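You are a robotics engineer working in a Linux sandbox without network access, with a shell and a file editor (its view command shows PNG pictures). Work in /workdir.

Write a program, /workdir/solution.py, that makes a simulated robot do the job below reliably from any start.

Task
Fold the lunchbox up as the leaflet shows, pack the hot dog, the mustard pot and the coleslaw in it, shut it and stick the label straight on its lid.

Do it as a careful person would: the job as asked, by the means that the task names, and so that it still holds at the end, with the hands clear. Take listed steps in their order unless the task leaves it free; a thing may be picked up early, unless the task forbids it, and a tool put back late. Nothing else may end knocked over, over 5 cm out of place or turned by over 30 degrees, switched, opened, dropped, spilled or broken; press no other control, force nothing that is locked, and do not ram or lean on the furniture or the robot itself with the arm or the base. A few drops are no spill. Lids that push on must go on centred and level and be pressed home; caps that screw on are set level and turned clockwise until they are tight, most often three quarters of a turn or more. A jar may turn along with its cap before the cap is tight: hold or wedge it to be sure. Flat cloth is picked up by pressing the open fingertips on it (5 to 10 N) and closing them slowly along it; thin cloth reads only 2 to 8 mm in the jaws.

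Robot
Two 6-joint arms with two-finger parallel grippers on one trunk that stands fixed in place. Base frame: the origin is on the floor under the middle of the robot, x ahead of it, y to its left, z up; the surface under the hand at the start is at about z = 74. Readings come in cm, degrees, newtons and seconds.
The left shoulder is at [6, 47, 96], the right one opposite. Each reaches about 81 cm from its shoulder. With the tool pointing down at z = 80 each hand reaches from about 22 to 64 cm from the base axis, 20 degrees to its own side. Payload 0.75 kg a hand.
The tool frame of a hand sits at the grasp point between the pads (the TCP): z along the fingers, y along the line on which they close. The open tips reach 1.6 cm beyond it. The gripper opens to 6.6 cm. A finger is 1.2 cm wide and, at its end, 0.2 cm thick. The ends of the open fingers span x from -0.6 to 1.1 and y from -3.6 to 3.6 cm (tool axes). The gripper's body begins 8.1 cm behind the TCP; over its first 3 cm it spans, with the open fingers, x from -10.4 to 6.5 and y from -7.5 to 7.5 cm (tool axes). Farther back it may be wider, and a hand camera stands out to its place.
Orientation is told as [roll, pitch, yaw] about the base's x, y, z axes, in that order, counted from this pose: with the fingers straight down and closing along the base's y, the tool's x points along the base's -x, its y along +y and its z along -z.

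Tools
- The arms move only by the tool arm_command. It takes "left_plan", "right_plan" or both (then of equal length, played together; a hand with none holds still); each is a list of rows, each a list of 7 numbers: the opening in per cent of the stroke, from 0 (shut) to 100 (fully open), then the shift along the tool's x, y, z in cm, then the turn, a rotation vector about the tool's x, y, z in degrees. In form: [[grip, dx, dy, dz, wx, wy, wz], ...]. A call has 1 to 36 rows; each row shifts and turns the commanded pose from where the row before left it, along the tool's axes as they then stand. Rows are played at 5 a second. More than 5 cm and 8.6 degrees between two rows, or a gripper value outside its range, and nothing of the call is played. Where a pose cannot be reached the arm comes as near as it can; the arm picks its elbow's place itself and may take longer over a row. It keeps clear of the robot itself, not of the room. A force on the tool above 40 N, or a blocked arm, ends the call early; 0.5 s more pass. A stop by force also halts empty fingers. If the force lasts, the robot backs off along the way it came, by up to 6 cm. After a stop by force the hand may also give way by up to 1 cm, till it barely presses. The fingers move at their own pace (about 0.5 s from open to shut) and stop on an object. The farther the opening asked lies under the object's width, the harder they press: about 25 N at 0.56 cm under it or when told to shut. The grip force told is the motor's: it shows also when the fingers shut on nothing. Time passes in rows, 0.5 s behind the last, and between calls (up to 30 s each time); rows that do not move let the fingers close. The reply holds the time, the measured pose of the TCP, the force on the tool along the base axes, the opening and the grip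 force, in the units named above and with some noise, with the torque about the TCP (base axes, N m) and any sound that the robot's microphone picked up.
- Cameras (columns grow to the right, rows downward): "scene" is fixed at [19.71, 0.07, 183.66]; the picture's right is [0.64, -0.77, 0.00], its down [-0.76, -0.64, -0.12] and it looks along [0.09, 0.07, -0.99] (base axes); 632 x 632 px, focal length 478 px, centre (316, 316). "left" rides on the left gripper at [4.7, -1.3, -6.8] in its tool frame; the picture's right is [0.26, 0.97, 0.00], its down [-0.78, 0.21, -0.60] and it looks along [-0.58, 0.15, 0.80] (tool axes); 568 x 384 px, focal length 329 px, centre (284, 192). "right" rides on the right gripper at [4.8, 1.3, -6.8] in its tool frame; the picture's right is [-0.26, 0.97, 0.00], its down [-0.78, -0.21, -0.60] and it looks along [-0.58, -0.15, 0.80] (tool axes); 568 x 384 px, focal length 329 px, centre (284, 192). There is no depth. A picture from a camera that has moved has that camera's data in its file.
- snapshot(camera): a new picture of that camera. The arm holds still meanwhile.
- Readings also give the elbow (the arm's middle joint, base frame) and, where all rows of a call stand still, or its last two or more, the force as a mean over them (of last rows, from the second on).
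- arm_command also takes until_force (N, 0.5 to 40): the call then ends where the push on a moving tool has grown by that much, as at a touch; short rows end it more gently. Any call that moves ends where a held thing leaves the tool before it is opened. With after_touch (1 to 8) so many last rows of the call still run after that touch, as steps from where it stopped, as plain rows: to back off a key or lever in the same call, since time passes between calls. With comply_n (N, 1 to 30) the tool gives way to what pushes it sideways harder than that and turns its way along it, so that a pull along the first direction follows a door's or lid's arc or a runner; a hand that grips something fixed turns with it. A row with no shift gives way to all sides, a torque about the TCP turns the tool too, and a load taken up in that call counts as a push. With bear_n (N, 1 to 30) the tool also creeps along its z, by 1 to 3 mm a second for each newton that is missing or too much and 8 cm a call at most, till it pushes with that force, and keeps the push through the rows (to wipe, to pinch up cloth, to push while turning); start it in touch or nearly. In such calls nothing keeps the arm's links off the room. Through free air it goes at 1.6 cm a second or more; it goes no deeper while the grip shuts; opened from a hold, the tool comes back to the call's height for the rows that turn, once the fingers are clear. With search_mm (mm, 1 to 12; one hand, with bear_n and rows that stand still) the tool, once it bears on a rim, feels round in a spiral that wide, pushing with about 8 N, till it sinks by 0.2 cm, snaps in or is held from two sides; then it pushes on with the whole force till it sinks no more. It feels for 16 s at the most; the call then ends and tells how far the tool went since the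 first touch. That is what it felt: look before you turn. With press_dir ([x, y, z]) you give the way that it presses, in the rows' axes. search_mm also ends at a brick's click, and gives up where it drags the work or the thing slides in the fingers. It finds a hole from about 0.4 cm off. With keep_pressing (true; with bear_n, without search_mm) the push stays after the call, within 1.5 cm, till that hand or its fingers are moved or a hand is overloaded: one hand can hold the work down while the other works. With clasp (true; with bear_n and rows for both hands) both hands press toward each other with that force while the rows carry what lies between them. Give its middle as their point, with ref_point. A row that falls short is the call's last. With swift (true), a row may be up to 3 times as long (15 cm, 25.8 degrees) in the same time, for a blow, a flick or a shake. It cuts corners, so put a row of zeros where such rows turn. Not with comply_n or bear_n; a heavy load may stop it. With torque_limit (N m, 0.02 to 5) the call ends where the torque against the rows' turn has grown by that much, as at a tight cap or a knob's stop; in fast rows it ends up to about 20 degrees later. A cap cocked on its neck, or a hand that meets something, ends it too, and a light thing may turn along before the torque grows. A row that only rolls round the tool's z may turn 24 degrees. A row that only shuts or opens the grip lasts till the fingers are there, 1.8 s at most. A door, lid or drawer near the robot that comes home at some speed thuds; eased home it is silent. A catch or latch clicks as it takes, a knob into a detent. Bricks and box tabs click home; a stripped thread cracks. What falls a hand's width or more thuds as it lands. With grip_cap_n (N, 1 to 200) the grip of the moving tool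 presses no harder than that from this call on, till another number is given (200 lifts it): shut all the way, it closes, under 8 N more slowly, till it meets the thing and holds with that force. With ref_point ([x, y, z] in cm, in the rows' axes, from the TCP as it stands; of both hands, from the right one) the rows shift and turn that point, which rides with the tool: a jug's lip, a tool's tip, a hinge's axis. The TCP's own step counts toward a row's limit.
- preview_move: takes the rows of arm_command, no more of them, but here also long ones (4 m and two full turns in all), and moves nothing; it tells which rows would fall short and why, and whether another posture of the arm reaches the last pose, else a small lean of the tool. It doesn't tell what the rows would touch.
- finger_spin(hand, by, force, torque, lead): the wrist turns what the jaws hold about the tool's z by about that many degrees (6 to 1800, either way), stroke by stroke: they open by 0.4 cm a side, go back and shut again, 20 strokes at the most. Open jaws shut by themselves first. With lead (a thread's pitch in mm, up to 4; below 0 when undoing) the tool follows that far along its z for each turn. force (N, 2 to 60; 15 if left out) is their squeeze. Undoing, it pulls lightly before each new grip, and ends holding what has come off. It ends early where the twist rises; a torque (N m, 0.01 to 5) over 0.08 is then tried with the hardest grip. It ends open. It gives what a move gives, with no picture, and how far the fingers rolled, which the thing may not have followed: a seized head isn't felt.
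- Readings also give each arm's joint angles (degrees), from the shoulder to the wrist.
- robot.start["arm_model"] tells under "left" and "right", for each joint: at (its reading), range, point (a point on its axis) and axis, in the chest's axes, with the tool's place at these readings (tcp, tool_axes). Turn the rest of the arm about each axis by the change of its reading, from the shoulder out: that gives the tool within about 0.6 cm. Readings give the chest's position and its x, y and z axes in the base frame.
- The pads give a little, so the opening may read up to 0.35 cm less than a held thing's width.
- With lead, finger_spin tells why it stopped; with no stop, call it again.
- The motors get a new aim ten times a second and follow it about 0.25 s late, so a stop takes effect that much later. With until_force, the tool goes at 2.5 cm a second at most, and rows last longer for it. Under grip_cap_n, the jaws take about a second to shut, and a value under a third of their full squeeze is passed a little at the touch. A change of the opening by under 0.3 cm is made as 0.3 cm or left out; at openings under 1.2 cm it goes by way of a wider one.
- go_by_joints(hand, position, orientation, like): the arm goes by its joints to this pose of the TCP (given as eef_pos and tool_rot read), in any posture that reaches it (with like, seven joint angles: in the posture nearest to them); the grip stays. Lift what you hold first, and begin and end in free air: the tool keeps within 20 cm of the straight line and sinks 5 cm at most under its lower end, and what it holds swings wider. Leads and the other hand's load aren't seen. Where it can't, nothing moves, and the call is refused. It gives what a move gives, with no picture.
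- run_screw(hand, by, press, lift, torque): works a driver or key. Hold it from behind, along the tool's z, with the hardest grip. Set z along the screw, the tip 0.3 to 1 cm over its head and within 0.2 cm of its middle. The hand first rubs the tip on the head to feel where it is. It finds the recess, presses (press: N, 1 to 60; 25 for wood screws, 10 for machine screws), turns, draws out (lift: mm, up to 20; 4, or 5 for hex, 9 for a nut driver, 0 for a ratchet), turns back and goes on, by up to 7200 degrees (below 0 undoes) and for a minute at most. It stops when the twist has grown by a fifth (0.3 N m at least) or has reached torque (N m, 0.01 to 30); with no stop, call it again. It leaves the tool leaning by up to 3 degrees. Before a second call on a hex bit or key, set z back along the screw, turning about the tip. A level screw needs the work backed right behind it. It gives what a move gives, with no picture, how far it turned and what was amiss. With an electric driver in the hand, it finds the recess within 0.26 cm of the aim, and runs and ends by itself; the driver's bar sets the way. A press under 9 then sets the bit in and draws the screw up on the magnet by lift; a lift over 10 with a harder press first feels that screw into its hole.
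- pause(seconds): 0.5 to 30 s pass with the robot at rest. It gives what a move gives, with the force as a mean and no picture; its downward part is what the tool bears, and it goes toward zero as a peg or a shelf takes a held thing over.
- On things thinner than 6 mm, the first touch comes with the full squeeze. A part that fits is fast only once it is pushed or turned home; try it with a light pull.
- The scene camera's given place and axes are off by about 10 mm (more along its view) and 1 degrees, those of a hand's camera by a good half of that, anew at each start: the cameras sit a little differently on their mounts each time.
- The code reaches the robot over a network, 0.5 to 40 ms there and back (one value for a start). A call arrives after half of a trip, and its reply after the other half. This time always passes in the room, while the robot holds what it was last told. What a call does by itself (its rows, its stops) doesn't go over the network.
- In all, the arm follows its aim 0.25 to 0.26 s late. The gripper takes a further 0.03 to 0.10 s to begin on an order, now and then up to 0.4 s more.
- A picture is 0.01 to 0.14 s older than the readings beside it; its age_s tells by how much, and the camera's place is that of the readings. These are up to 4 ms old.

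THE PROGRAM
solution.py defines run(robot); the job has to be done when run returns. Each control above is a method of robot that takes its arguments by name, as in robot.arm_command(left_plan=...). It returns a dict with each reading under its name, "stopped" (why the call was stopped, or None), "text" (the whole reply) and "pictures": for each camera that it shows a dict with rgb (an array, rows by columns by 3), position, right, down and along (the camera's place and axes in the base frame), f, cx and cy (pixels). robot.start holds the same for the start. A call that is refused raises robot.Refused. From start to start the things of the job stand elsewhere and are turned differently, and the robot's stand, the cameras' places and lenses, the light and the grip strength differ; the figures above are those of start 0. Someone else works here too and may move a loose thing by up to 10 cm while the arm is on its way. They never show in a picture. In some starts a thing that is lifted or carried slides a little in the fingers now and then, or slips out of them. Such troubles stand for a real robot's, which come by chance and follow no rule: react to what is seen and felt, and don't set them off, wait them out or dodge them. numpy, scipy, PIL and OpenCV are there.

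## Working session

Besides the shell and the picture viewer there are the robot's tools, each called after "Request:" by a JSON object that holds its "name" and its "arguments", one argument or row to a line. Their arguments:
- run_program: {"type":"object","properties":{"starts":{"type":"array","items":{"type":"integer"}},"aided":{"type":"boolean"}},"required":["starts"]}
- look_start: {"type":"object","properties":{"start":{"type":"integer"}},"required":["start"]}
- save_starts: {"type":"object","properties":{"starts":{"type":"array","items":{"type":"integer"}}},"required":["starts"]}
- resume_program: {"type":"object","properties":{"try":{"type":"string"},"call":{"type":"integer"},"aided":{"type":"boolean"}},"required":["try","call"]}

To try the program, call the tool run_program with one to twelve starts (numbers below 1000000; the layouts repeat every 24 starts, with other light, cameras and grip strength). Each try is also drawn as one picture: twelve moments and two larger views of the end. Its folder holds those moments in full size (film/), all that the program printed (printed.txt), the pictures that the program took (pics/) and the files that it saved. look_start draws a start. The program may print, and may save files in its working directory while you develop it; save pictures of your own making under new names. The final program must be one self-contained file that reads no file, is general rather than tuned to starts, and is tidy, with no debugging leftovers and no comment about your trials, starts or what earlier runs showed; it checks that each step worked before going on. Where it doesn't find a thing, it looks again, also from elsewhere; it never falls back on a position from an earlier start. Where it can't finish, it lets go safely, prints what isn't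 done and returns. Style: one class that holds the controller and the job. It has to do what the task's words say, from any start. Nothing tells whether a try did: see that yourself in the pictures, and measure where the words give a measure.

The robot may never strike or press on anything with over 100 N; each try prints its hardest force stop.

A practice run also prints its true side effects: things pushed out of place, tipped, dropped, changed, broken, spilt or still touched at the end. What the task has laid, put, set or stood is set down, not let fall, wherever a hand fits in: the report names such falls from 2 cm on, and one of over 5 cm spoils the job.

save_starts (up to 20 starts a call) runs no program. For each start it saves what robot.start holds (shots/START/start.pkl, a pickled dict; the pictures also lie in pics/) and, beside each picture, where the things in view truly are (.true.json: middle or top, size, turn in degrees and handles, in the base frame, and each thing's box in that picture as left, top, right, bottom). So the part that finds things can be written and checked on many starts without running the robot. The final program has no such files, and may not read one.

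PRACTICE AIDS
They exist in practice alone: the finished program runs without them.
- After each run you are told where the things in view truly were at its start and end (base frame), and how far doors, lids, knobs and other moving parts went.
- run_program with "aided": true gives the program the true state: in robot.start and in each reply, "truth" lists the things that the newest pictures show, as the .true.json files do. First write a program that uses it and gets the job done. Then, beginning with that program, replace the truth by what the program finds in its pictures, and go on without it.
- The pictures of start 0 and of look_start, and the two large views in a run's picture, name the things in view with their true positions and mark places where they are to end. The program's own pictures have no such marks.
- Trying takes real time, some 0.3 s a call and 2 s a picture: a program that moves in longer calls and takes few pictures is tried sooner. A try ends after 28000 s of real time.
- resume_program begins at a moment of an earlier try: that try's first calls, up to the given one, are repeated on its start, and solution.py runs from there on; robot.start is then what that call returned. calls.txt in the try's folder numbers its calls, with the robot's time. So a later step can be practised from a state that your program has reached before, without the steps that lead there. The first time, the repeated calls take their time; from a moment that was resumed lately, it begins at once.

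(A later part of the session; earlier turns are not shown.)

```bash
cd /workdir; cat dev/job.py
```

```text
from cal import *
FOOD={'hot dog':(16.6,5.4,3.6),'mustard pot':(4.4,4.4,2.7),'coleslaw':(5.6,5.6,3.4)}
OTHER={'left':'right','right':'left'}
def _skin(h):
    pts=[];side=[]
    for k,V in hand_parts(h,0).items():
        Q=[V[a]+(V[b]-V[a])*t for a,b in edges(V) for t in np.linspace(0,1,2+int(np.linalg.norm(V[b]-V[a])/1.3))]
        Q=np.unique(np.round(Q,2),axis=0);pts.append(Q-TIP);side+=[int(k[1:]) if k[0]=='f' else 0]*len(Q)
    return np.vstack(pts),np.array(side)
SKIN={h:_skin(h) for h in HANDS}
def skin(h,P):
    Q,k=SKIN[h];return (Q+np.outer(k,[0,P.gap/2,0]))@P.R.T+P.p
class Block:
    def __init__(s,c,yaw,size,round_=0.): s.c=np.asarray(c,float);s.yaw=yaw;s.size=np.asarray(size,float);s.round=round_
    def distance(s,Q):
        d=abs((Q-s.c)@Rz(s.yaw))-s.size/2;e=d[:,:2]+s.round
        d=np.c_[np.linalg.norm(np.maximum(e,0),axis=1)+np.minimum(e.max(1),0)-s.round,d[:,2]]
        return (np.linalg.norm(np.maximum(d,0),axis=1)+np.minimum(d.max(1),0)).min()
    def rim(s):
        t=np.linspace(-1,1,9);o=np.ones(9);Q=np.r_[np.c_[t,o],np.c_[t,-o],np.c_[o,t],np.c_[-o,t]]
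        if s.round: Q/=np.linalg.norm(Q,axis=1)[:,None]
        return np.c_[Q*s.size[:2]/2,np.zeros(36)]@Rz(s.yaw).T+s.c
PLATE=Block([-1,0,82.3],0,[39,132,2.4])
def food_block(n,x,y,yaw,foot=0.): return Block([x,y,TABLE+foot+FOOD[n][2]/2],yaw,FOOD[n],0 if n=='hot dog' else FOOD[n][0]/2)
def sind(a): return np.sin(np.radians(a))
def cosd(a): return np.cos(np.radians(a))
class Job(Cal):
    def room(s,h,P,blocks):
        try: s.solve(h,P)
        except Unreachable: return -9
        Q=skin(h,P);return min(b.distance(Q) for b in blocks)
    def S(s,h,x,y,z,tilt=0,gap=0,turn=0,roll=90,low=False,lean=0):
        """pose in the box frame mirrored to the hand's side: y counts outward; the tool points inward"""
        k=SIDE[h];R=Rz(s.box[2])@Ry(lean)@aim(-k*(90+turn),tilt,-k*roll)
        return Pose(s.W(x,k*y,z),R,gap,k if low else 0)
    def grips(s,n,b):
        for yaw in (b.yaw+np.array([0,180]) if n=='hot dog' else np.arange(0,360,15)):
            for tilt in (0,12,24):
                az=np.degrees(np.arctan2(b.c[1]-47,b.c[0]-6));R=aim(yaw,tilt*np.sign(cosd(yaw-az)))
                P=Pose(b.c+[0,0,1.0-b.size[2]/2],R,STROKE)
                yield Pose(P.p+R[:,2]*[1,1,0],R,STROKE),tilt
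    def carry_plan(s,n,spots):
        b=s.food[n];others=[PLATE]+[o for m,o in s.food.items() if m!=n];best=(-9,None)
        grips=[(P,t,min(s.room('left',P,others),s.room('left',P.moved([0,0,6]),others))) for P,t in s.grips(n,b)]
        for to in spots:
            A=Rz(to.yaw-b.yaw)
            for P,tilt,r in grips:
                if r<.3: continue
                Q=Pose(to.c+A@(P.p-b.c),A@P.R,STROKE);r=min(r,1.5,s.room('left',Q,others),s.room('left',Q.moved([0,0,6]),others))
                if r>.3:
                    sc=r-.02*tilt-.003*max(abs(s.solve('left',P)[5]),abs(s.solve('left',Q)[5]))-.02*np.linalg.norm(to.c-b.c)
                    if sc>best[0]: best=(sc,(P,Q,to))
        return best[1]
    def spots(s,n,ymin):
        b=s.food[n];o=[]
        for x in range(24,62,2):
            for y in np.arange(ymin+4,50,2.):
                to=food_block(n,x,y,180*round(b.yaw/180) if n=='hot dog' else b.yaw);Q=to.rim()
                if Q[:,0].min()>21 and all(f.distance(Q)>3 for m,f in s.food.items() if m!=n): o.append(to)
        return sorted(o,key=lambda t:np.linalg.norm(t.c-b.c))[:8]
    def clear_food(s,ymin=41):
        for n in sorted(FOOD,key=lambda n:(n!='hot dog',-s.food[n].c[1])):
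            if s.food[n].rim()[:,1].min()>ymin: continue
            P,Q,to=s.carry_plan(n,s.spots(n,ymin));up=[0,0,5]
            s.swing(left=P.moved([0,0,8]));s.move(left=P,speed=6)
            s.move(left=P.moved(gap=0),hold=6,grip_cap_n=5)
            s.move(left=[P.moved(up,0),Q.moved(up,0),Q.moved([0,0,1],0),Q.moved([0,0,-.1],0)],speed=8)
            s.move(left=Q,hold=2);s.move(left=Q.moved([0,0,8]),grip_cap_n=200);s.food[n]=to
    def drag(s,to,y=12,x=0,tilt=10,roll=60):
        b0=s.box.copy();to=np.array(to,float);at=lambda z:{h:s.S(h,x,y,z,tilt,turn=-25+SIDE[h]*s.box[2],roll=roll) for h in HANDS}
        s.swing(**at(10));s.move(**at(1.5));s.move(**at(0),speed=4)
        n=int(max(np.linalg.norm((to-b0)[:2]),abs(to-b0)[2]/5))+1;ways={h:[] for h in HANDS}
        for t in np.linspace(0,1,n+1)[1:]:
            s.box=b0+(to-b0)*t
            for h,P in at(0).items(): ways[h].append(P)
        s.move(**ways,speed=5,hold=1);s.move(**at(4))
    def pin(s,h,x,y,tilt=22,turn=-15,N=12,roll=90,gap=0):
        return s.S(h,x,y,.25,tilt,gap,turn,roll).moved(push=(0,0,-N))
    def slip(s,h): return s.pose(h).p-s.goal[h].p
    def pin_down(s,h,P,over=9):
        s.swing(**{h:up(P,over)});s.go(h,[up(P,1),up(P,0),P])
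    def hop(s,h,P,over=1.5):
        s.go(h,[up(s.goal[h],0),up(s.goal[h],over),up(P,over),up(P,0),P])
    def middle_pin(s,h): return s.pin(h,0,2.5,22,-35,22,-110)
    def pry(s,h,hinge,az,length,R,a0,a1,N,leave=True):
        u=Rz(s.box[2]+az)[:,0];low=-np.sign(R[:,1]@u)
        at=lambda r,z,gap=3.8,N=0:Pose(s.W(*hinge,z)-u*r,R,gap,low,u*N);r0=length*cosd(a0);z0=max(-.2,length*sind(a0)-1.5)
        s.go(h,[at(r0+.8,z0+3,STROKE),at(r0+.8,z0+1,STROKE),at(r0+.8,z0,STROKE)],speed=8);z1=max(z0,s.pose(h).tip(low)[2]-TABLE+.15)
        way=[s.goal[h].moved(gap=3.8)]*3+[at(length*cosd(a)-.2,z1+length*(sind(a)-sind(a0)),N=N*np.interp(a,[20,60],[1,.2])) for a in np.linspace(a0,a1,6)]
        s.go(h,way,speed=5);s.see('pried',['scene',h])
        if leave: s.go(h,s.goal[h].moved(-u*2.2+[0,0,.5],STROKE,(0,0,0)),speed=8,hold=1)
        return at
    def wing(s,t,b,d=1.3,gap=0,low=0,base=0):
        R,p=frames(s.box,{'B':t,'lW':b,'base':base})['lW'];return Pose(R@[20+.21*d,9.2+d,-.25*low]+p,R@aim(-102,90,90),gap,-low)
    def take_wing(s):
        h,o='left','right';R=s.A(-90,7,-90)
        s.move(left=up(s.goal[h],4),right=up(s.goal[o],4));s.swing(left=Pose(s.W(20,13,5),R,STROKE));s.pin_down(o,s.pin(o,20,5,28,N=20),3)
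        for go in range(3):
            s.pry(h,(20,9.2),-90,5.35,R,s.ang['lW'],45+s.ang['lW']*.8,7);s.survey()
            if s.ang['lW']>14 or s.dry: break
        under=lambda y,z:Pose(s.W(21,y,z),s.wing(0,40).R,4,-1)
        s.go(h,up(s.goal[h],2));s.swing(left=under(16.5,4))
        s.go(h,[under(15.5,.15),under(13.2,.15),s.wing(0,40,3.8,4,1),s.wing(0,40,1.3,3,1),s.wing(0,40,1.3,1.3,1),s.wing(0,40)],speed=5,hold=2)
    def raise_back(s,to):
        h,o='left','right';w=lambda t:s.wing(t,np.interp(t,[0,50,90],[40,15,0]));pin=lambda N:s.pin(o,-3,9,45,-10,N)
        s.hop(o,pin(15));s.go(h,[w(t) for t in range(10,91,10)]+[s.wing(t,0) for t in(75,60,50)],speed=12)
        b0=s.box.copy();ways={h:[],o:[]}
        for t in np.linspace(0,1,6):
            s.box=b0+(np.array(to)-b0)*t;ways[h].append(s.wing(50,0));ways[o].append(pin(10))
        s.move(**ways,speed=6);s.survey()
    def set_back(s):
        h,o='left','right';press=lambda t,y=6,off=.4:s.S(o,6.4+5*cosd(t)+off*sind(t),y,.15+5*sind(t)-off*cosd(t),45,0,25,110)
        G=s.goal[o];s.move(left=[s.wing(t,-3) for t in range(60,131,10)],right=G.moved(push=(0,0,-16)),speed=12)
        s.go(o,[up(G,0),up(G,1),s.S(o,-3,19,2.5,45,turn=-10)])
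        s.move(left=[s.wing(140,-3)],right=[press(140,19,3),press(140,6,3),press(140)]);s.see('caught',['scene'])
        s.move(left=s.wing(149,-3),right=press(149).moved(push=(0,0,-10)),speed=3);s.see('pressed',['scene'])
        s.call('pause',seconds=9);s.see('held',['scene'])
        s.go(o,[press(149,6,3),press(140,19,3),s.S(o,-3,21,4,45,turn=-10)]);s.go(h,[s.wing(t,-3) for t in range(140,79,-10)]);s.survey()
    def crease_front(s):
        h,o='left','right';P=s.pin(o,-8.5,0,16,-45,18,110)
        s.swing(right=up(P,6).moved([0,-10,0]));s.go(o,[up(P,1),up(P,0),P])
        s.go(h,[s.wing(80,-3,base=t) for t in(10,20,30,40,52)],speed=8,hold=5);s.see('tipped',['scene'])
        s.go(h,s.wing(80,-3,base=28))
        s.go(o,[up(P,0),up(P,5).moved([0,-3,0])]);s.go(h,[s.wing(80,-3,base=t) for t in(14,0)]+[s.wing(80,0,gap=5),s.wing(80,0,9,5)],speed=8);s.survey()
    def set_front(s):
        h,o='left','right';R=lambda tilt:s.A(0,tilt,-90)
        s.go(h,s.goal[h].moved([-12,3,0]));s.go(o,up(s.goal[o],3).moved([0,-7,0]));P=s.pin(o,2,11.3,42,-10,26);y=-5
        s.swing(left=Pose(s.W(-10,18,10),R(10),STROKE),right=up(P,8).moved([-5,-6,0]))
        s.move(left=Pose(s.W(-10,y,6),R(10),STROKE),right=[up(P,1),up(P,0),P])
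        s.pry(h,(-6.4,y),0,6.3,R(10),s.ang['F'],60,6,False);u=Rz(s.box[2])[:,0];low=-np.sign(R(0)[:,1]@u)
        arc=lambda t,N=0:Pose(s.W(-6.4-5*cosd(t)-.2*sind(t),y,5*sind(t)+.15-.2*cosd(t)),R(np.interp(t,[75,140],[10,25])),3.8,low,N*(u*sind(t)+[0,0,cosd(t)]))
        s.go(h,[arc(t,4) for t in(75,90,105,120,135)]+[arc(149,12)],speed=5);s.see('pressed',['scene'])
        s.call('pause',seconds=9);s.see('held',['scene'])
        s.go(h,[arc(130),arc(110),arc(95),arc(75),up(arc(75),4)],speed=6);s.survey()
    def ear(s,h,w,b,t=78):
        sg=1 if w=='B' else -1;R,p=frames([0,0,0],{w:t,'l'+w+'E':b})['l'+w+'E'];q=R@[sg*9.6,14.4,-.5]+p
        return s.S(h,q[0],q[1],q[2]-TABLE,52,turn=-10)
    def ears(s,h):
        for w in'BF':
            P=s.ear(h,w,-35,78);out=P.moved(s.W(0,4*SIDE[h])-s.W(0,0))
            if w=='B': s.swing(**{h:out.moved(s.W(-8,3*SIDE[h],6)-s.W(0,0))})
            s.go(h,[out,P]);s.go(h,[s.ear(h,w,b,np.interp(b,[30,140],[90,78])) for b in range(-15,151,15)],speed=6,hold=15);s.see(w+'E',['scene'])
            s.go(h,[s.ear(h,w,b) for b in(120,90,60)]+[s.S(h,0,18.5,4,52,turn=-10)],speed=10)
    def handle(s,h,z=0,N=0,gap=0): return (s.S(h,-6.4,5.3,5.1+z,44,gap,0,0) if s.ang['rI']>60 else s.S(h,-6.4,4,4+z,25,gap,0,0)).moved(push=(0,0,-N))
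    def take_handle(s,h):
        s.swing(**{h:s.handle(h,7,gap=5)});s.go(h,s.handle(h,gap=5),speed=8);s.go(h,s.handle(h),hold=3)
    def shift_box(s,h,to,z=0):
        s.go(h,s.handle(h,1.5));s.box=np.array(to,float);s.go(h,[s.handle(h,max(z,1.5)),s.handle(h,z)],speed=6)
    def nudge_back(s,h='left'):
        at=lambda t,y:s.S(h,6.4+5*cosd(t)+.5,y,5*sind(t),55,0,25,110)
        s.go(h,[up(at(110,25),5),up(at(45,23),4),at(45,18),at(45,8.3)]);s.go(h,[at(70,8.3),at(96,8.3)],speed=5,hold=5);s.see('B',['scene'])
        s.go(h,[at(60,8.3),at(60,18),up(at(60,24),4)]);s.see('B',['scene'])
    def side_pose(s,h,y,z,tilt,gap,finger,X=-1):
        """finger: +1 the outer, -1 the inner one"""
        P=s.S(h,X,y,z,tilt,lean=np.interp(tilt,[25,50],[-18,0]));return Pose(P.p,P.R,gap,SIDE[h]*finger)
    def raise_side(s,h):
        o=OTHER[h];arc=lambda t,r:s.side_pose(h,10.32+r*cosd(t)+.2*sind(t),.15+r*sind(t)-.2*cosd(t),50,STROKE,1)
        s.go(o,s.handle(o,3.5),speed=6);s.go(h,[s.side_pose(h,25.5,7,45,STROKE,1)])
        s.go(h,[s.side_pose(h,25.5,1,45,STROKE,1),s.side_pose(h,22,1,45,STROKE,1)],speed=8);s.see('under',['scene',h])
        s.move(**{o:[s.handle(o),s.handle(o,N=20)],h:[arc(10,11.8)]},speed=4);s.see('down',[h])
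        s.go(h,[arc(t,np.interp(t,[40,90],[11.8,10.5])) for t in range(20,91,10)],speed=8,hold=8);s.see('O90',[h])
        s.go(h,[arc(70,11),arc(45,12),arc(40,15.5)]);s.see('free',[h])
    def roll_side(s,h):
        def rise(t): return s.side_pose(h,10.32+10*cosd(t)+.2*sind(t),.15+10*sind(t)-.2*cosd(t),58,4.6,-1)
        def over(t):
            y=10.32-3.7*sind(t)+.2*cosd(t);return s.side_pose(h,y,6.45+3.7*cosd(t)+.2*sind(t),min(58,np.degrees(np.arccos((10.55-y)/4.8))),4.6,-1)
        def down(t):
            r=np.interp(t,[30,90],[3,4.2]);y=9.62-r*cosd(t)-.2*sind(t);tilt=np.interp(t,[0,30,60,90],[35,28,10,1])
            return s.side_pose(h,y,6.45-r*sind(t)+.2*cosd(t),tilt,(10.55-y)/cosd(tilt)-.2,-1)
        s.go(h,[rise(35).moved(s.W(0,4.5*SIDE[h],2)-s.W(0,0)),rise(35)])
        at=lambda z,gap,tilt:s.side_pose(h,10.55,z,tilt,gap,1)
        s.go(h,[rise(t) for t in range(50,91,10)],speed=8)
        s.go(h,[over(t) for t in range(15,91,15)],speed=5);s.see('over',[h])
        s.go(h,[down(t) for t in(15,30,45)]+[at(2.4,3.3,3),at(.8,3.3,0)],speed=4);s.see('low',[h])
        s.go(h,at(1,.9,5).moved(gap=0),speed=2,hold=3);s.see('squeeze',[h])
        s.go(h,at(.5,.9,0).moved(gap=0,push=(0,0,-18)),hold=3,grip_cap_n=8);s.see('down',[h])
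        s.go(h,[at(.6,.9,0).moved(gap=3)]*2+[up(at(.9,.9,0),8,3)],speed=8,grip_cap_n=200)
    def leave_handle(s,h):
        s.go(h,[s.handle(h),s.handle(h,gap=4),s.handle(h,gap=4),s.handle(h,gap=4),s.handle(h,7,gap=4)])
    def aside(s,h): return s.S(h,-3,21,12,35,STROKE,-10)
    def pack(s,n):
        h='left';b=s.food[n];X,Y,az,tilt={'hot dog':(-.2,0,90,-15),'coleslaw':(-2.25,3.6,0,14),'mustard pot':(-2,-4,0,14)}[n]
        others=[PLATE]+[o for m,o in s.food.items() if m!=n];best=(-9,None)
        for yaw in (b.yaw+np.array([0,180]) if n=='hot dog' else np.arange(0,360,15)):
            R=aim(yaw,tilt);P=Pose(b.c+[0,0,1.0-b.size[2]/2]+R[:,2]*[1,1,0],R,STROKE);r=min(1.5,s.room(h,P,others),s.room(h,up(P,7),others))
            if r>0:
                sc=r-.003*abs(s.solve(h,P)[5]+45)
                if sc>best[0]: best=(sc,P)
        P=best[1];R=s.A(az,tilt);Q=Pose(s.W(X,Y,1.3)+R[:,2]*[1,1,0],R,min(STROKE,b.size[1]+.8))
        s.swing(left=up(P,11));s.go(h,P,speed=8);s.go(h,up(P,0,0),hold=6,grip_cap_n=5);s.see('held',[h])
        s.go(h,up(P,8,0),speed=8);front=s.W(-2.5,0)-s.W(0,0);via=Pose([s.box[0]-5,40,TABLE+10],R);s.swing(left=via);s.go(h,up(Q,7.5,0).moved(front))
        s.go(h,[up(Q,7,0),up(Q,1,0),up(Q,-.1,0)],speed=6);s.go(h,Q,hold=3);s.see('put',[h]);s.go(h,up(Q,3.5),speed=6,grip_cap_n=200)
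        if n=='hot dog':
            at=lambda x,z,lean:Pose(s.W(x,0,z),Rz(s.box[2])@Ry(-lean)@aim(az,tilt))
            s.go(h,[at(-.5,5,0)]*2+[at(-4,5,0),at(-4,1.8,0),at(-2,1.8,3),at(.55,1.8,9),at(-.7,1.8,5)],speed=5);s.see('pushed',[h])
        s.go(h,[Pose(s.W(-3,Y,9),R,s.goal[h].gap),via.moved(gap=STROKE)]);del s.food[n]
    def fold_wing(s,h,top=155,seconds=8):
        def at(a):
            r=np.interp(a,[40,110],[4.4,3.8]);give=np.interp(a,[-30,10,55,110,150],[0,1.8,1.8,0,-.6])
            x=6.45-give-r*sind(a)+.25*cosd(a);P=s.S(h,x,9.2+r*cosd(a)+.25*sind(a),11.5,70,0,np.interp(a,[20,90],[22,0]),0)
            return Pose(P.p,P.R,5.5 if a<100 else 6.6-give-x,-np.sign(P.R[:,1]@Rz(s.box[2])[:,0]))
        out=s.W(0,8*SIDE[h])-s.W(0,0)
        s.swing(**{h:at(10).moved(out)});s.go(h,[at(-35).moved(out),at(-35)])
        s.go(h,[at(a) for a in range(-15,46,15)],speed=5);s.see('45',['scene',h])
        s.go(h,[at(a) for a in range(60,91,15)],speed=5);s.see('90',[h])
        s.go(h,[at(a) for a in(105,120,135,top)],speed=5,hold=2);s.see('top',[h]);s.call('pause',seconds=seconds)
        s.go(h,[at(135),at(110),at(80),at(80).moved(out)],speed=8);s.see('free',['scene'])
    def on_flap(s,lid,flap,r,y,off=0.):
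        return s.W(6.45-12.5*sind(lid)-r*sind(lid+flap)+off*cosd(lid+flap),y,6.45+12.5*cosd(lid)+r*cosd(lid+flap)+off*sind(lid+flap))
    def fold_flap(s):
        h='left';at=lambda lid,flap,gap=0,r=1.4:Pose(s.on_flap(lid,flap,r,4),s.S(h,0,0,0,22,roll=0,lean=-lid-flap).R,gap);L=s.ang['Lid']
        s.go(h,up(s.goal[h],10));s.swing(left=at(L,0,STROKE,7.5).moved(s.W(0,12)-s.W(0,0)))
        s.go(h,[at(L,0,STROKE,7.5),at(L,0,STROKE)]);s.go(h,at(L,0),hold=2)
        s.go(h,[at(np.interp(f,[0,40],[L,-5]),f) for f in range(10,111,10)],hold=5);s.see('flap',['scene',h])
        s.go(h,[at(5,80),at(15,55)]);s.see('lid',['scene'])
        s.go(h,[at(8,56),at(8,56,4),at(8,56,4),at(8,56,4,8)],speed=8)
    def shut_lid(s):
        h,o='left','right';u=Rz(s.box[2])[:,0];L=s.ang['Lid']
        stop=lambda x,y,N=0:s.S(o,x,y,4.5,55,0,25,110).moved(push=-N*u)
        at=lambda lid,flap,N=0,off=.4:Pose(s.on_flap(lid,flap,4.5,-3.7,off),s.A(0,np.interp(lid,[10,60],[25,55])),STROKE,0,N*(u*sind(lid+flap-90)-[0,0,cosd(lid+flap-90)]))
        s.swing(left=at(L,50,0,5),right=up(stop(9,18),3));s.move(left=at(L,50,0,1.5),right=[stop(9,15),stop(8.5,6.5),stop(7.1,6.5)]);s.see('ready',['scene',h])
        s.go(h,[at(L,60),at(L+5,95,4),at(25,105,4)],speed=5);s.see('30',[h])
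        s.move(left=[at(35,112,4),at(48,122,4)],right=stop(7.1,6.5,3),speed=5);s.see('50',[h])
        s.go(h,[at(54,124,4),at(60,124,4)],speed=4);s.see('65',[h])
        s.go(h,[at(68,118,4)],speed=4);s.see('76',[h])
        top=lambda x,z,N=0:Pose(s.W(x,0,z),s.A(0,20),STROKE,0,(0,0,-N))
        s.move(left=[at(66,100,0,2),up(at(66,100,0,2),7),top(-4,14)],right=[stop(9,7),stop(9,16),up(stop(9,18),4)]);s.see('free',[h])
        s.go(h,[top(-5,7),top(-5,6.7,8)],speed=4,hold=3);s.see('shut',[h]);s.go(h,top(-5,12));s.see('free',['scene',h])
def up(P,z,gap=None): return P.moved([0,0,z],gap,(0,0,0))
```

```bash
cd /workdir; cat dev/lab.py dev/cal.py dev/vis.py dev/dry.py
```

```text
import sys,os,traceback
from util import *
from core import *
AB={'front wall':'F','back wall':'B','lid':'Lid','tuck flap':'T'}
for n,k in(('left','l'),('right','r')):
    AB.update({f'{n} front ear':k+'FE',f'{n} back ear':k+'BE',f'{n} outer wall':k+'O',f'{n} wall top':k+'T',f'{n} inner wall':k+'I',f'{n} lid wing':k+'W'})
class Lab:
    """dev mixin: logs, state for resume"""
    def setup(s,resume=None):
        s.n=0;s.T={};s.shots=[];s.states={};s.motion=pickle.dumps({})
        if resume:
            st=pickle.load(open(f'/workdir/runs/{resume[0]}/states.pkl','rb'))
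            s.__dict__.update(pickle.loads(st[resume[1]]));s.n=resume[1]
            s.states={k:v for k,v in st.items() if k<resume[1]}
        else: s.T={t['name']:t for t in s.robot.start.get('truth',[])}
    def keep(s):
        s.states[s.n]=pickle.dumps({k:({a:b for a,b in v.items() if a!='pictures'} if k=='last' else v) for k,v in {**s.__dict__,**pickle.loads(s.motion)}.items() if k not in('robot','shots','states')})
    def call(s,name,**kw):
        s.keep()
        r=super().call(name,**kw);s.n+=1;s.motion=pickle.dumps({k:getattr(s,k) for k in('cmd','lead','want','goal')})
        if name in('arm_command',):
            o=f'[{s.n}] {r["clock"]}'
            for h in HANDS:
                if h+'_plan' in kw:
                    P=s.pose(h);A=Rz(getattr(s,'box',[0,0,0])[2]);fm=lambda v,k:' '.join(f'{x:.{k}f}' for x in v);o+=f' {h[0].upper()}({fm((P.p-s.W(0,0))@A,1)}) e({fm((P.p-s.goal[h].p)@A*10,0)}) F({fm(r[h+"_force"],0)}) g{P.gap:.1f}'
            print(o)
            for l in r['text'].split('\n'):
                if l and not l.startswith(('left_','right_','clock','chest')) and 'allow a turn' not in l and 'stops so far' not in l: print('   !!',l)
        return r
    def see(s,tag='',cams=('scene','left','right')):
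        seen={}
        for c in cams:
            r=s.call('snapshot',camera=c);im=r['pictures'][c]['rgb']
            if c=='scene':
                u=proj(r['pictures'][c],s.W(3,0,3));w=int(r['pictures'][c]['f']*30/np.linalg.norm(r['pictures'][c]['position']-s.W(3,0,3)))
                im=cv2.resize(cv2.getRectSubPix(im,(2*w,2*w),tuple(map(float,u))),(384,384),interpolation=cv2.INTER_CUBIC)
            else: im=im[::-1,::-1]
            im=np.ascontiguousarray(im);cv2.putText(im,f'{s.n} {c[0]} {tag}',(4,18),0,.6,(0,255,0),2);s.shots.append(im)
            seen.update({t['name']:t for t in r.get('truth',[])})
        for w in('back','front'):
            if f'lunchbox {w} wall' not in seen:
                for n in HANDS:
                    e=seen.get(f'lunchbox {n} {w} ear')
                    if e: print(f'  ({w}~{np.degrees(np.arctan2(abs(e["axis"][2]),SIDE[n]*(np.array(e["axis"])@Rz(s.box[2]))[0])):.0f})',end='');break
        s.T.update(seen);b=seen.get('lunchbox')
        print(f'  SEE[{s.n}] {tag}:','%.1f %.1f %.1f y%d t%d'%(*b['centre'],b['yaw']+90,b['tilt']) if b else '',' '.join(f"{v}={seen['lunchbox '+k]['now']:.3g}" for k,v in AB.items() if 'lunchbox '+k in seen and abs(seen['lunchbox '+k]['now']-getattr(s,'told',{}).get(k,0))>1.5));s.told={**getattr(s,'told',{}),**{k:seen['lunchbox '+k]['now'] for k in AB if 'lunchbox '+k in seen and abs(seen['lunchbox '+k]['now']-getattr(s,'told',{}).get(k,0))>1.5}}
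        return seen
    def finish(s):
        s.keep();pickle.dump(s.states,open('states.pkl','wb'))
        save('see',np.zeros((8,8,3)))
        if s.shots:
            rows=[[]]
            for im in s.shots:
                if sum(i.shape[1] for i in rows[-1])+im.shape[1]>1920: rows.append([])
                rows[-1].append(im)
            M=grid([np.hstack(r) for r in rows],1);Image.fromarray(M).save('see.png')
            sc=min(1,(.9e6/M.shape[0]/M.shape[1])**.5);save('see',cv2.resize(M,None,fx=sc,fy=sc,interpolation=cv2.INTER_AREA))
def lab(cls,robot,fn,resume=None):
    sys.stdout=open('out.txt','w',buffering=1)
    s=cls(robot);s.setup(resume)
    try: fn(s)
    except Exception as e: print('File "',[f'{os.path.basename(f.filename)}:{f.lineno}' for f in traceback.extract_tb(e.__traceback__)][1:],repr(e)[:300])
    s.finish();print('calls',s.n);sys.stdout.close();sys.stdout=sys.__stdout__
    os.system('cp out.txt /workdir/v/out.txt')
class Dev(Lab,Core): pass
from job import *
class Dev(Lab,Job):
    dry=False
    def survey(s,cams=('scene','left','right')):
        n=len(s.shots);s.truebox('survey',cams);s.shots=s.shots[:n+1]
        s.ang={v:s.T.get('lunchbox '+k,{'now':0.})['now'] for k,v in AB.items()}
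    def play(s,tracks,**kw):
        if getattr(s,'dry',0) or 1:
            n=max(map(len,tracks.values()));worst={};Rm=room(s.T);Rm.update({n:cub(*[(-a/2,a/2) for a in b.size])@Rz(b.yaw).T+b.c for n,b in getattr(s,'food',{}).items()})
            for i in list(range(0,n,3))+[n-1]:
                H={h:hand_world(h,tracks[h][min(i,len(tracks[h])-1)] if h in tracks else s.goal[h]) for h in HANDS}
                for h in tracks:
                    for d,a,b in nearest(H[h],Rm,1):
                        if not(a[0]=='f' and b in FOOD and np.linalg.norm(Rm[b].mean(0)[:2]-s.goal[h].p[:2])<1.5): worst[h,a,b]=min(d,worst.get((h,a,b),9))
                    if hasattr(s,'ang'):
                        for d,a,b in nearest({k:v for k,v in H[h].items() if k[0]!='f'},box_world(s.box,s.ang),.6): worst[h,a,b]=min(d,worst.get((h,a,b),9))
                    for a,V in H[h].items():
                        if a[0]!='f' and V[:,2].min()<TABLE+1: worst[h,a,'table']=min(round(V[:,2].min()-TABLE,1),worst.get((h,a,'table'),9))
                for d,a,b in nearest(H['left'],H['right'],1.5): worst['L-R',a,b]=min(d,worst.get(('L-R',a,b),9))
            if worst: print(f'  CLEAR[{s.n+1}]',' '.join(f"{'/'.join(k)}={v}" for k,v in worst.items()))
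        super().play(tracks,**kw)
    def draw(s,ang=None,views=((0,25),(-90,20),(0,89))):
        G=[(box_world(s.box,ang or s.ang),(215,170,110)),(hand_world('left',s.goal['left']),(110,130,200)),(hand_world('right',s.goal['right']),(110,190,130)),(room(s.T),(170,150,170))]
        s.shots+=[render(G,az,el,s.W(3,0,6),52,384) for az,el in views]
    def zoom(s,tag,h):
        seen=s.see(tag,[h]);im=s.shots.pop();u=int(284-SIDE[h]*(12+s.goal[h].gap*16.5))
        im=cv2.resize(im[150:310,u-80:u+80],(384,384),interpolation=cv2.INTER_CUBIC);cv2.putText(im,f'{s.n} {tag}',(4,18),0,.6,(0,255,0),2);s.shots.append(im);return seen
    def begin(s):
        """calibration (cached per start) and true places"""
        key=str(np.round(s.robot.start['pictures']['scene']['position'],1));f='/workdir/dev/calcache.pkl';C=pickle.load(open(f,'rb')) if os.path.exists(f) else {}
        tb=boxpose(s.T)
        if key in C or getattr(s,'dry',0):
            s.box=tb.copy();s.__dict__.update(C.get(key,{}));s.sync('left',s.park('left'));s.sync('right',s.park('right'))
        else:
            s.calibrate();C[key]={k:getattr(s,k) for k in('off','mount','box','scene')};pickle.dump(C,open(f,'wb'))
        s.see('start',['scene']);s.shots.pop();s.shift=s.box-boxpose(s.T);s.truefood()
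    def truefood(s):
        s.food={n:food_block(n,*(s.T[n]['centre'][:2]+s.shift[:2]),s.T[n]['yaw'],s.T[n]['centre'][2]-TABLE-FOOD[n][2]/2) for n in FOOD}
    def truebox(s,tag='',cams=['scene']):
        T=s.see(tag,cams)
        if getattr(s,'dry',0): return
        M={'lunchbox':0,'lunchbox back wall':6.4,'lunchbox front wall':-6.4,'lunchbox left outer wall':10.32j,'lunchbox right outer wall':-10.32j}
        a=np.array([M[n] for n in M if n in T]);b=np.array([complex(*T[n].get('pivot',T[n]['centre'])[:2]) for n in M if n in T])
        r=np.sum((b-b.mean())*np.conj(a-a.mean()));r/=abs(r);c=b.mean()-r*a.mean();new=np.array([c.real,c.imag,np.degrees(np.angle(r))])+s.shift
        print('  box',new,'moved',new-s.box);s.box=new
from vis import *
CAMPOS={h:np.array([4.75,-1.27*SIDE[h],-6.81]) for h in HANDS}
class Cal(Core):
    def __init__(s,robot):
        super().__init__(robot)
        s.mount={h:np.zeros(7) for h in HANDS};s.scene=None
    def look(s,name):
        v=View(s.call('snapshot',camera=name)['pictures'][name],name)
        if name in HANDS:
            v.a=s.joints(name);p,R=fk(name,v.a);v.mt=R.T@(v.t0-p);v.mR=R.T@v.R0
        s.place(v);return v
    def camera(s,v,off,mount):
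        p,R=fk(v.name,v.a+off);return p+R@(v.mt+mount[:3]),R@rv(mount[3:6])@v.mR,v.f0*(1+mount[6]/100)
    def place(s,v):
        if v.name in HANDS: v.t,v.R,v.f=s.camera(v,s.off[v.name],s.mount[v.name])
        elif s.scene: v.t,v.R=s.scene
    def viewpoint(s,h,target,az,tilt,roll,height,gap=STROKE):
        """mirror-symmetric angles, given for the right hand"""
        sg=-SIDE[h];R=aim(az*sg,tilt,roll*sg);d=R@unit([-.45,.11*SIDE[h],.89]);c=R@(CAMPOS[h]-TIP)
        p=np.asarray(target)-d*(target[2]-TABLE-height-c[2])/d[2]-c
        p[0]=np.clip(p[0],24,52);home=np.array([34,24*SIDE[h],p[2]])
        for t in np.linspace(0,1,21):
            P=Pose(p+(home-p)*t,R,gap)
            try:
                if s.solve(h,P)[2]>40: return P
            except Unreachable: pass
        raise Unreachable('view')
    def park(s,h): return Pose([30,44*SIDE[h],98],aim(-25*SIDE[h],10),STROKE)
    def calibrate(s):
        v=View(s.robot.start['pictures']['scene'],'scene')
        _,s.box=match_blank(card_map(v),(32,8),32,range(-60,61,4))
        s.sync('left',s.park('left'))
        views=[]
        for h in('right','left'):
            for k,(az,tilt,roll,height) in enumerate([(60,5,0,24),(50,30,-85,17),(100,15,-25,13),(75,-8,20,13),(100,30,95,17),(45,15,60,22)]):
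                P=s.viewpoint(h,s.W(9,3*SIDE[h]),az,tilt,roll,height)
                if k==0 and h=='right': s.sync(h,P)
                else: s.swing(**{h:P})
                v=s.look(h);good=trace_blank(v,s.box,10 if k==0 else 6);print(h,k,good,len(v.match[0]),v.apparent)
                if good:
                    views.append(v)
                    if len(views)==1: s.box=v.apparent
            s.swing(**{h:s.park(h)})
        s.fit_arms(views)
        v=s.look('scene')
        if trace_blank(v,s.box,10):
            A=Rz(s.box[2]-v.apparent[2]);t,R=v.traced;s.scene=(A@(t-[*v.apparent[:2],0])+[*s.box[:2],0],A@R)
        return views
    def fit_arms(s,views):
        sig=np.r_[np.tile([.7,.5,.6,2.5,1.5,2.5,.5,.5,.5,.5,.5,.3,.4],2)];X=[blank_points(s.box,v.t)[0][v.match[0]] for v in views];b0=s.box.copy()
        def f(x):
            o=[x[:26]/sig];A=Rz(x[28]);c=np.r_[b0[:2],0]
            for v,P in zip(views,X):
                y=x[:13] if v.name=='left' else x[13:26]
                o.append(((v.project((P-c)@A.T+c+[x[26],x[27],0],*s.camera(v,y[:6],y[6:]))-v.match[1])*v.match[2]).sum(1)*.4)
            return np.concatenate(o)
        r=least_squares(f,np.zeros(29));x=r.x
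        s.box=b0+x[26:];s.off={'left':x[:6],'right':x[13:19]};s.mount={'left':x[6:13],'right':x[19:26]}
        for v in views: s.place(v)
        print('CAL rms',np.std(r.fun[26:])/.4,s.box,x[:13],x[13:26])
import cv2
from geo import *
from scipy.optimize import least_squares
from scipy.ndimage import map_coordinates, minimum_filter1d
OUTLINE=[[(30.9,0),(30.9,6.5),(30.6,7.63),(29.82,8.42),(28.7,8.7),(25.3,8.7)],[(24.5,9.3),(22.7,14.55),(18.6,14.55),(17.4,14.0),(16.27,13.35),(15.07,12.39),(13.96,11.34),(13.4,10.35)],
 [(12.5,10.4),(12.3,13.4),(11.0,15.9),(6.9,15.9)],[(6.15,17.3),(5.85,23.4),(4.6,23.4)],[(2.2,23.4),(-2.2,23.4)],[(-4.6,23.4),(-5.85,23.4),(-6.15,17.3)],
 [(-6.9,15.9),(-11,15.9),(-12.3,13.4),(-12.5,10.2)],[(-12.7,9.9),(-12.7,1.3)]]
def outline_samples():
    P=[];N=[]
    for line in OUTLINE:
        for a,b in zip(np.array(line),np.array(line[1:])):
            t=unit(b-a);k=max(1,int(np.linalg.norm(b-a)/.5))
            for u in (np.arange(k)+.5)/k:
                for sg in(1,-1): P.append((a+(b-a)*u)*[1,sg]);N.append([t[1],-t[0]*sg])
    return np.array(P),np.array(N)
OP,ON=outline_samples()
def rv(v): return Rot.from_rotvec(v,degrees=True).as_matrix()
class View:
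    def __init__(s,pic,name):
        s.name=name;s.rgb=np.asarray(pic['rgb']);s.f=s.f0=pic['f'];s.c=np.array([pic['cx'],pic['cy']])-.5
        s.t=s.t0=np.array(pic['position'],float);s.R=s.R0=Rot.from_matrix(np.stack([pic['right'],pic['down'],pic['along']],1)).as_matrix()
        f=cv2.GaussianBlur(s.rgb.astype(np.float32),(0,0),.7);t=f.sum(2)+10
        s.soft=f;s.warm=(f[...,0]-f[...,2])/t;s.light=t/3
    def project(s,X,t=None,R=None,f=None):
        d=(X-(s.t if t is None else t))@(s.R if R is None else R);return d[...,:2]/np.maximum(d[...,2:],.5)*(f or s.f)+s.c
    def ground(s,u,z):
        u=np.asarray(u,float);d=np.concatenate([(u-s.c)/s.f,np.ones(u.shape[:-1]+(1,))],-1)@s.R.T
        return s.t+d*(z-s.t[2])/d[...,2:]
    def sample(s,img,u,fill=0):
        u=np.clip(u,-9,9999).astype(np.float32);return cv2.remap(img,u[...,0],u[...,1],cv2.INTER_LINEAR,borderValue=fill)
GX,GY=np.arange(-15,95,.5),np.arange(-65,85,.5)
def plan_grid(z): return np.stack([*np.meshgrid(GX,GY,indexing='ij'),np.full((len(GX),len(GY)),z)],-1)
def card_map(v):
    """+1 where the table plane shows card, -1 where bare table, 0 unknown"""
    G=plan_grid(TABLE+.2);u=v.project(G);w=v.sample(v.warm,u);l=v.sample(v.light,u)
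    zone=(G[...,0]>19)&(G[...,0]<62)&(G[...,1]<48)&(G[...,1]>-45)&(l>90)
    if zone.sum()<200: return None
    top=np.percentile(l[zone],97);white=np.median(w[zone&(l>=.93*top)]);v.white=white
    card=(w>white+.065)&(l>.45*top);bare=(w<white+.045)&(l>.65*top)
    return (card.astype(np.float32)-bare)*(G[...,0]<72)*(G[...,0]>8)
_stamps={}
def stamp(yaw):
    if yaw not in _stamps:
        m=np.zeros((145,145),np.uint8)
        for p in PANELS.values(): cv2.fillPoly(m,[np.round((np.array(p[3])@Rz(yaw)[:2,:2].T*2+72)[:,::-1]*8).astype(np.int32)],1,shift=3)
        k=cv2.getStructuringElement(cv2.MORPH_ELLIPSE,(11,11))
        _stamps[yaw]=2.*m-cv2.dilate(m,k)-.7*cv2.erode(m,k)
    return _stamps[yaw].astype(np.float32)
def match_blank(M,near=None,reach=6,yaws=None):
    best=(-1e9,None)
    for yaw in yaws:
        S=cv2.filter2D(M,-1,stamp(yaw),borderType=cv2.BORDER_CONSTANT)
        if near is not None: S[np.hypot(GX[:,None]-near[0],GY[None]-near[1])>reach]=-1e9
        i,j=np.unravel_index(S.argmax(),S.shape)
        if S[i,j]>best[0]: best=(S[i,j],np.array([GX[i],GY[j],yaw],float))
    return best
def blank_points(pose,t):
    A=Rz(pose[2])[:2,:2];P=OP@A.T+pose[:2];N=ON@A.T
    z=np.where(((t[:2]-P)*N).sum(1)>0,TABLE,TABLE+.3)
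    return np.c_[P,z],np.c_[N,z*0]
def blank_edges(v,t,R,pose,rng):
    X,N=blank_points(pose,t);u=v.project(X,t,R);T=v.project(X+.1*np.c_[-N[:,1],N[:,0],N[:,2]],t,R)-u;n=np.c_[T[:,1],-T[:,0]];n/=np.linalg.norm(n,axis=1)[:,None]+1e-9
    n*=np.sign((n*(v.project(X+.1*N,t,R)-u)).sum(1))[:,None]
    ss=np.arange(-rng-5,rng+5.1,.5);q=u[:,None]+n[:,None]*ss[:,None]
    Cc=v.sample(v.warm,q);B=v.sample(v.light,q)
    g=(Cc[:,:-8]-Cc[:,8:])[:,6:-6];g2=(Cc[:,:-4]-Cc[:,4:])[:,8:-8]
    okk=(minimum_filter1d(B,21,axis=1)[:,10:-10]>50)&(B[:,20:]>B[:,:-20]*.85)&(B[:,:-20]>80)
    sc=(g+g2)*okk;k=np.clip(sc.argmax(1),1,sc.shape[1]-2);i=np.arange(len(k))
    good=(g[i,k]>.045)&okk[i,k-1]&okk[i,k+1]&((X-t)@R[:,2]>3)
    a0,a1,a2=sc[i,k-1],sc[i,k],sc[i,k+1];d=ss[10:-10][k]+.5*np.clip(.5*(a0-a2)/np.minimum(a0-2*a1+a2,-1e-6),-1,1)
    return np.where(good)[0],(u+n*d[:,None])[good],n[good]
def trace_blank(v,guess,reach=6,turn=9):
    """Finds the blank's outline in one view; stores matches and the apparent pose."""
    M=card_map(v)
    if M is None: return False
    y0=3*round(guess[2]/3);_,pose=match_blank(M,guess,reach,range(y0-turn,y0+turn+1,3));x=np.zeros(6)
    px=v.f/np.linalg.norm(v.t-[*pose[:2],TABLE]);mid=np.r_[pose[:2],TABLE]
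    cam=lambda x:(mid+rv(x[3:])@(v.t-mid)+x[:3],rv(x[3:])@v.R)
    for rng,fs in((round(1.8*px),.4*px),(round(px),.2*px),(5,1),(3,.5)):
        i,m,n=blank_edges(v,*cam(x),pose,rng)
        if len(i)<30: return False
        X=blank_points(pose,v.t)[0][i]
        r=least_squares(lambda x:np.r_[((v.project(X,*cam(x))-m)*n).sum(1),x[:3]*fs*.2,x[3:]*fs*.15],x,loss='cauchy',f_scale=fs);x=r.x
    k=abs(r.fun[:-6])<1;v.match=(i[k],m[k],n[k]);v.apparent=pose;v.traced=cam(x)
    return k.sum()>=50 and k.mean()>.65
"""kinematic dry run of solution.py: python3 dry.py START"""
import sys,os,importlib.util
sys.path.insert(0,'/workdir/dev')
from lab import *
import lab as L
class Fake:
    class Refused(Exception): pass
    def __init__(s,n):
        s.start=start(n);s.start['truth']=list(truth(n).values());s.job=None;s.t=0
    def rep(s):
        j=s.job;r=dict(s.start);r['text']='';r['clock']=round(s.t,1)
        for h in HANDS:
            a=j.want[h];p,R=fk(h,a);q=a*[-1,1,1,-1,1,-1] if h=='left' else a
            r[h+'_eef_pos']=p;r[h+'_tool_rot']=torpy(R);r[h+'_joint angles']=np.insert(q,2,0);r[h+'_finger_gap']=j.goal[h].gap
        return r
    def arm_command(s,**kw):
        for h in HANDS:
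            for row in kw.get(h+'_plan',[]):
                assert np.linalg.norm(row[1:4])<=5 and np.linalg.norm(row[4:])<=8.6,(h,row)
        s.t+=.5+.2*len(kw.get('left_plan') or kw['right_plan']);return s.rep()
    def go_by_joints(s,**kw): return s.rep()
    def pause(s,**kw): return s.rep()
    def snapshot(s,camera): return {'pictures':{camera:s.start['pictures'][camera]},'truth':s.start['truth'],'text':'','stopped':None}
old=Lab.setup
def setup(s,resume=None): s.robot.job=s;old(s,resume);s.dry=True
Lab.setup=setup

os.makedirs('/tmp/dry',exist_ok=True);os.chdir('/tmp/dry')
sp=importlib.util.spec_from_file_location('sol','/workdir/solution.py');m=importlib.util.module_from_spec(sp);sp.loader.exec_module(m)
f=Fake(int(sys.argv[1]));m.run(f)
o=open('out.txt').read();print('\n'.join(l for l in o.split('\n') if 'CLEAR' in l));print(o[o.index('File "'):] if 'File "' in o else f'dry ok, {f.t:.0f} s, '+o.split('\n')[-2])
```

```bash
cd /workdir; cat dev/kin.py dev/util.py; ls runs | tail -5; ls runs/076_start5 runs/076_start5/film; grep -v CLEAR v/out.txt; ls start0/pics
```

```text
import numpy as np
from scipy.spatial.transform import Rotation as Rot
SH={'left':np.array([6.,47,96]),'right':np.array([6.,-47,96])}
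L1,L2,L3,OFF=30.59,30.0,19.97,11.24
LIM=np.array([[-175,175],[-104,70],[2,178],[-175,175],[-105,126],[-175,175]],float)
R0=np.diag([-1.,1,-1])
def rpy(r,p,y): return Rot.from_euler('xyz',[r,p,y],degrees=True).as_matrix()@R0
def torpy(R): return Rot.from_matrix(R@R0).as_euler('xyz',degrees=True)
def Rx(a):
    c,s=np.cos(np.radians(a)),np.sin(np.radians(a));return np.array([[1,0,0],[0,c,-s],[0,s,c]])
def Ry(a):
    c,s=np.cos(np.radians(a)),np.sin(np.radians(a));return np.array([[c,0,s],[0,1,0],[-s,0,c]])
def Rz(a):
    c,s=np.cos(np.radians(a)),np.sin(np.radians(a));return np.array([[c,-s,0],[s,c,0],[0,0,1]])
def aim(az,tilt,roll=0):
    """tool points to azimuth az, tilt from straight down; roll about tool z"""
    return Rz(az)@Ry(180-tilt)@Rz(roll)
def fk(h,a,pts=False):
    A=Rz(a[0]); e=SH[h]+A@Ry(a[1]+OFF)[:,2]*L1
    B=A@Ry(a[1]+a[2]); w=e+B[:,2]*L2
    R=B@Rz(a[3])@Ry(a[4])@Rz(a[5]); p=w+R[:,2]*L3
    return (p,R,e,w) if pts else (p,R)
def ik(h,p,R,flip=False):
    w=np.asarray(p)-R[:,2]*L3-SH[h]; a1=np.degrees(np.arctan2(w[1],w[0])); r=np.hypot(w[0],w[1]); d=np.hypot(r,w[2])
    if d>L1+L2: return None
    a2=np.degrees(np.arctan2(r,w[2])-np.arccos((L1**2+d*d-L2**2)/(2*L1*d)))-OFF
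    a3=180-np.degrees(np.arccos((L1**2+L2**2-d*d)/(2*L1*L2)))+OFF
    M=(Rz(a1)@Ry(a2+a3)).T@R
    a5=np.degrees(np.arccos(np.clip(M[2,2],-1,1))); a4=np.degrees(np.arctan2(M[1,2],M[0,2])); a6=np.degrees(np.arctan2(M[2,1],-M[2,0]))
    if flip: a4=(a4+360)%360-180;a5=-a5;a6=(a6+360)%360-180
    return np.array([a1,a2,a3,a4,a5,a6])
def ok(h,p,R,m=3,dmax=59):
    if np.linalg.norm(np.asarray(p)-R[:,2]*L3-SH[h])>dmax: return False
    a=ik(h,p,R); return bool(np.all(a>LIM[:,0]+m) and np.all(a<LIM[:,1]-m))
def qa(h,q):
    q=np.array(q)[[0,1,3,4,5,6]]
    return q*np.array([-1,1,1,-1,1,-1]) if h=='left' else q
def jac(h,a):
    A=Rz(a[0]); e=SH[h]+A@Ry(a[1]+OFF)[:,2]*L1
    B=A@Ry(a[1]+a[2]); w=e+B[:,2]*L2
    Cc=B@Rz(a[3]); D=Cc@Ry(a[4]); p=w+D[:,2]*L3
    ax=[np.array([0,0,1.]),A[:,1],A[:,1],B[:,2],Cc[:,1],D[:,2]]; pt=[SH[h],SH[h],e,w,w,w]
    return np.array([np.r_[np.cross(x,p-o),x] for x,o in zip(ax,pt)]).T
def grav(h,a):
    p,R,e,w=fk(h,a,True);J=jac(h,a);ax=J[3:].T;pt=[SH[h],SH[h],e,w,w,w]
    ms=[(1,0.8,SH[h]*.3+e*.7),(2,.75,e*.4+w*.6),(5,.9,w+R[:,2]*7-R[:,0]*1.2)]
    return np.array([sum(m*.0981*np.cross(c-pt[j],[0,0,-1])@ax[j] for k,m,c in ms if k>=j) for j in range(6)])
import json,pickle,glob,cv2
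import numpy as np
from PIL import Image
np.set_printoptions(precision=2,suppress=True,linewidth=200)
def loadpic(path):
    path=path[:-4] if path.endswith('.png') else path
    d=json.load(open(path+'.json')); d={k:(np.array(v) if isinstance(v,list) else v) for k,v in d.items()}
    d['rgb']=np.array(Image.open(path+'.png').convert('RGB')); return d
def truth(s):
    T={}
    for f in glob.glob(f'/workdir/shots/{s}/pics/*.true.json'):
        for t in json.load(open(f))['things']: T[t['name']]=t
    return T
def start(s): return pickle.load(open(f'/workdir/shots/{s}/start.pkl','rb'))
def proj(p,X):
    d=np.asarray(X,float)-p['position']; z=d@p['along']
    return np.stack([p['cx']+p['f']*(d@p['right'])/z,p['cy']+p['f']*(d@p['down'])/z],-1)
def save(name,img): Image.fromarray(np.clip(img,0,255).astype(np.uint8)).save('/workdir/v/'+name+'.png')
def grid(imgs,cols):
    h=max(i.shape[0] for i in imgs);w=max(i.shape[1] for i in imgs)
    M=np.zeros((h*((len(imgs)+cols-1)//cols),w*cols,3),np.uint8)
    for k,i in enumerate(imgs): M[(k//cols)*h:(k//cols)*h+i.shape[0],(k%cols)*w:(k%cols)*w+i.shape[1]]=i
    return M
def boxpose(T):
    """x,y,yaw(deg) of the blank from truth"""
    M={'lunchbox':(0,0),'lunchbox back wall':(9.55,0),'lunchbox front wall':(-9.55,0),'lunchbox lid':(18.96,0)}
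    for n,s in(('left',1),('right',-1)):
        M[f'lunchbox {n} outer wall']=(0,13.5*s);M[f'lunchbox {n} wall top']=(0,16.98*s);M[f'lunchbox {n} inner wall']=(0,20.42*s)
        M[f'lunchbox {n} back ear']=(9.42,12.86*s);M[f'lunchbox {n} front ear']=(-9.42,12.86*s);M[f'lunchbox {n} lid wing']=(19.07,11.56*s)
    a=np.array([complex(*M[n]) for n in M if n in T]);b=np.array([complex(*T[n]['centre'][:2]) for n in M if n in T])
    r=np.sum((b-b.mean())*np.conj(a-a.mean()));r/=abs(r);c=b.mean()-r*a.mean()
    return np.array([c.real,c.imag,np.degrees(np.angle(r))])
def rectify(p,pose,xr=(34,-16),yr=(27,-27),res=.05,z=74.25,gridstep=0):
    xs=np.arange(xr[0],xr[1],-res);ys=np.arange(yr[0],yr[1],-res)
    X,Y=np.meshgrid(xs,ys,indexing='ij');c,s=np.cos(np.radians(pose[2])),np.sin(np.radians(pose[2]))
    uv=proj(p,np.stack([pose[0]+c*X-s*Y,pose[1]+s*X+c*Y,X*0+z],-1)).astype(np.float32)-.5
    im=cv2.remap(p['rgb'],uv[...,0],uv[...,1],cv2.INTER_CUBIC)
    if gridstep:
        for x in range(-100,100,gridstep):
            for y in range(-100,100,gridstep): cv2.circle(im,(round((yr[0]-y)/res),round((xr[0]-x)/res)),2 if x%10==0 and y%10==0 else 1,(0,0,255),-1)
    return im
072_start5
073_start5
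074_start5
075_start5
076_start5
runs/076_start5:
calls.txt
film
film.png
out.txt
pics
printed.txt
see.png
solution.py
states.pkl

runs/076_start5/film:
00_606s.png
01_606s.png
02_639s.png
03_639s.png
04_672s.png
05_672s.png
06_687s.png
07_687s.png
08_687s.png
09_687s.png
10_702s.png
11_702s.png
[392] 669.9 L(4.5 -3.7 25.4) e(0 -0 -2) F(-13 19 -8) g6.6 R(9.0 -18.1 7.4) e(-0 -1 -1) F(-15 -5 3) g0.0
[393] 671.9 L(2.4 -3.7 22.6) e(-1 -0 -1) F(12 -21 4) g6.6 R(7.0 -6.5 4.3) e(-1 0 -2) F(18 11 -8) g0.0
  SEE[395] ready: 38.9 4.4 74.1 y-1 t0 B=90.6 Lid=2.9 rFE=89.6
[396] 674.6 L(-2.5 -3.8 15.7) e(0 -1 5) F(4 -16 3) g6.6
  SEE[397] 30: 38.9 4.4 74.1 y-1 t0 Lid=29.4 T=95.8
[398] 676.4 L(-3.9 -3.7 10.5) e(1 -0 1) F(-1 -5 6) g6.6 R(7.0 -6.4 4.4) e(-1 1 -1) F(17 8 -7) g0.0
  SEE[399] 50: 38.9 4.4 74.1 y-1 t0 Lid=41.1 T=122
[400] 678.0 L(-4.1 -3.3 8.1) e(4 4 -1) F(2 -1 4) g6.6
  SEE[401] 65: 38.8 4.4 74.1 y-2 t0 Lid=18.2 T=63.2
[402] 679.1 L(-4.6 -3.3 6.5) e(4 4 -1) F(1 -3 4) g6.6
  SEE[403] 76: 38.8 4.4 74.1 y-2 t0 
[404] 682.6 L(-4.1 -0.2 13.9) e(-1 -2 -1) F(-7 13 -2) g6.6 R(8.9 -18.0 8.4) e(-1 -0 -1) F(16 6 -7) g0.0
  SEE[405] free: 38.3 4.3 74.1 y-3 t0 Lid=15.8
[406] 686.0 L(-5.4 0.4 5.4) e(-4 4 -13) F(2 -3 4) g6.6
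  SEE[407] shut: 38.3 4.3 74.1 y-3 t0 
[408] 687.3 L(-5.1 -0.1 12.1) e(-1 -1 1) F(-0 2 -8) g6.6
  SEE[410] free: 38.3 4.3 74.1 y-3 t0 lFE=89.6
  SEE[413] survey: 38.3 4.3 74.1 y-3 t0 
  box [38.25  4.57 -3.43] moved [-0.62 -0.08 -2.83]
[414] 689.1 R(10.5 -17.5 18.5) e(0 -1 0) F(-3 0 -7) g0.0
[415] 693.8 R(-9.4 -48.6 12.5) e(-1 0 0) F(7 -6 -5) g6.6
  SEE[416] label: 38.3 4.3 74.1 y-3 t0 
[417] 697.6 R(-11.4 -41.7 15.5) e(-2 0 0) F(8 1 4) g6.6
  SEE[418] label: 38.3 4.3 74.1 y-3 t0 
[419] 701.6 R(-10.9 -36.6 16.6) e(-1 1 1) F(-5 -7 -4) g6.6
  SEE[420] label: 38.3 4.3 74.1 y-3 t0 
{'name': 'label', 'centre': [31.0, -33.8, 81.5], 'size': [7.6, 11.4, 0.0], 'yaw': -111.0, 'tilt': 0, 'foot_top_z': [81.4, 81.6]} {'name': 'label feeder', 'centre': [33.5, -34.7, 77.7], 'size': [12.0, 11.8, 7.5], 'yaw': -111.0, 'tilt': 0, 'foot_top_z': [74.0, 81.5]}
calls 420
000_left.json
000_left.png
000_right.json
000_right.png
000_scene.json
000_scene.png
```

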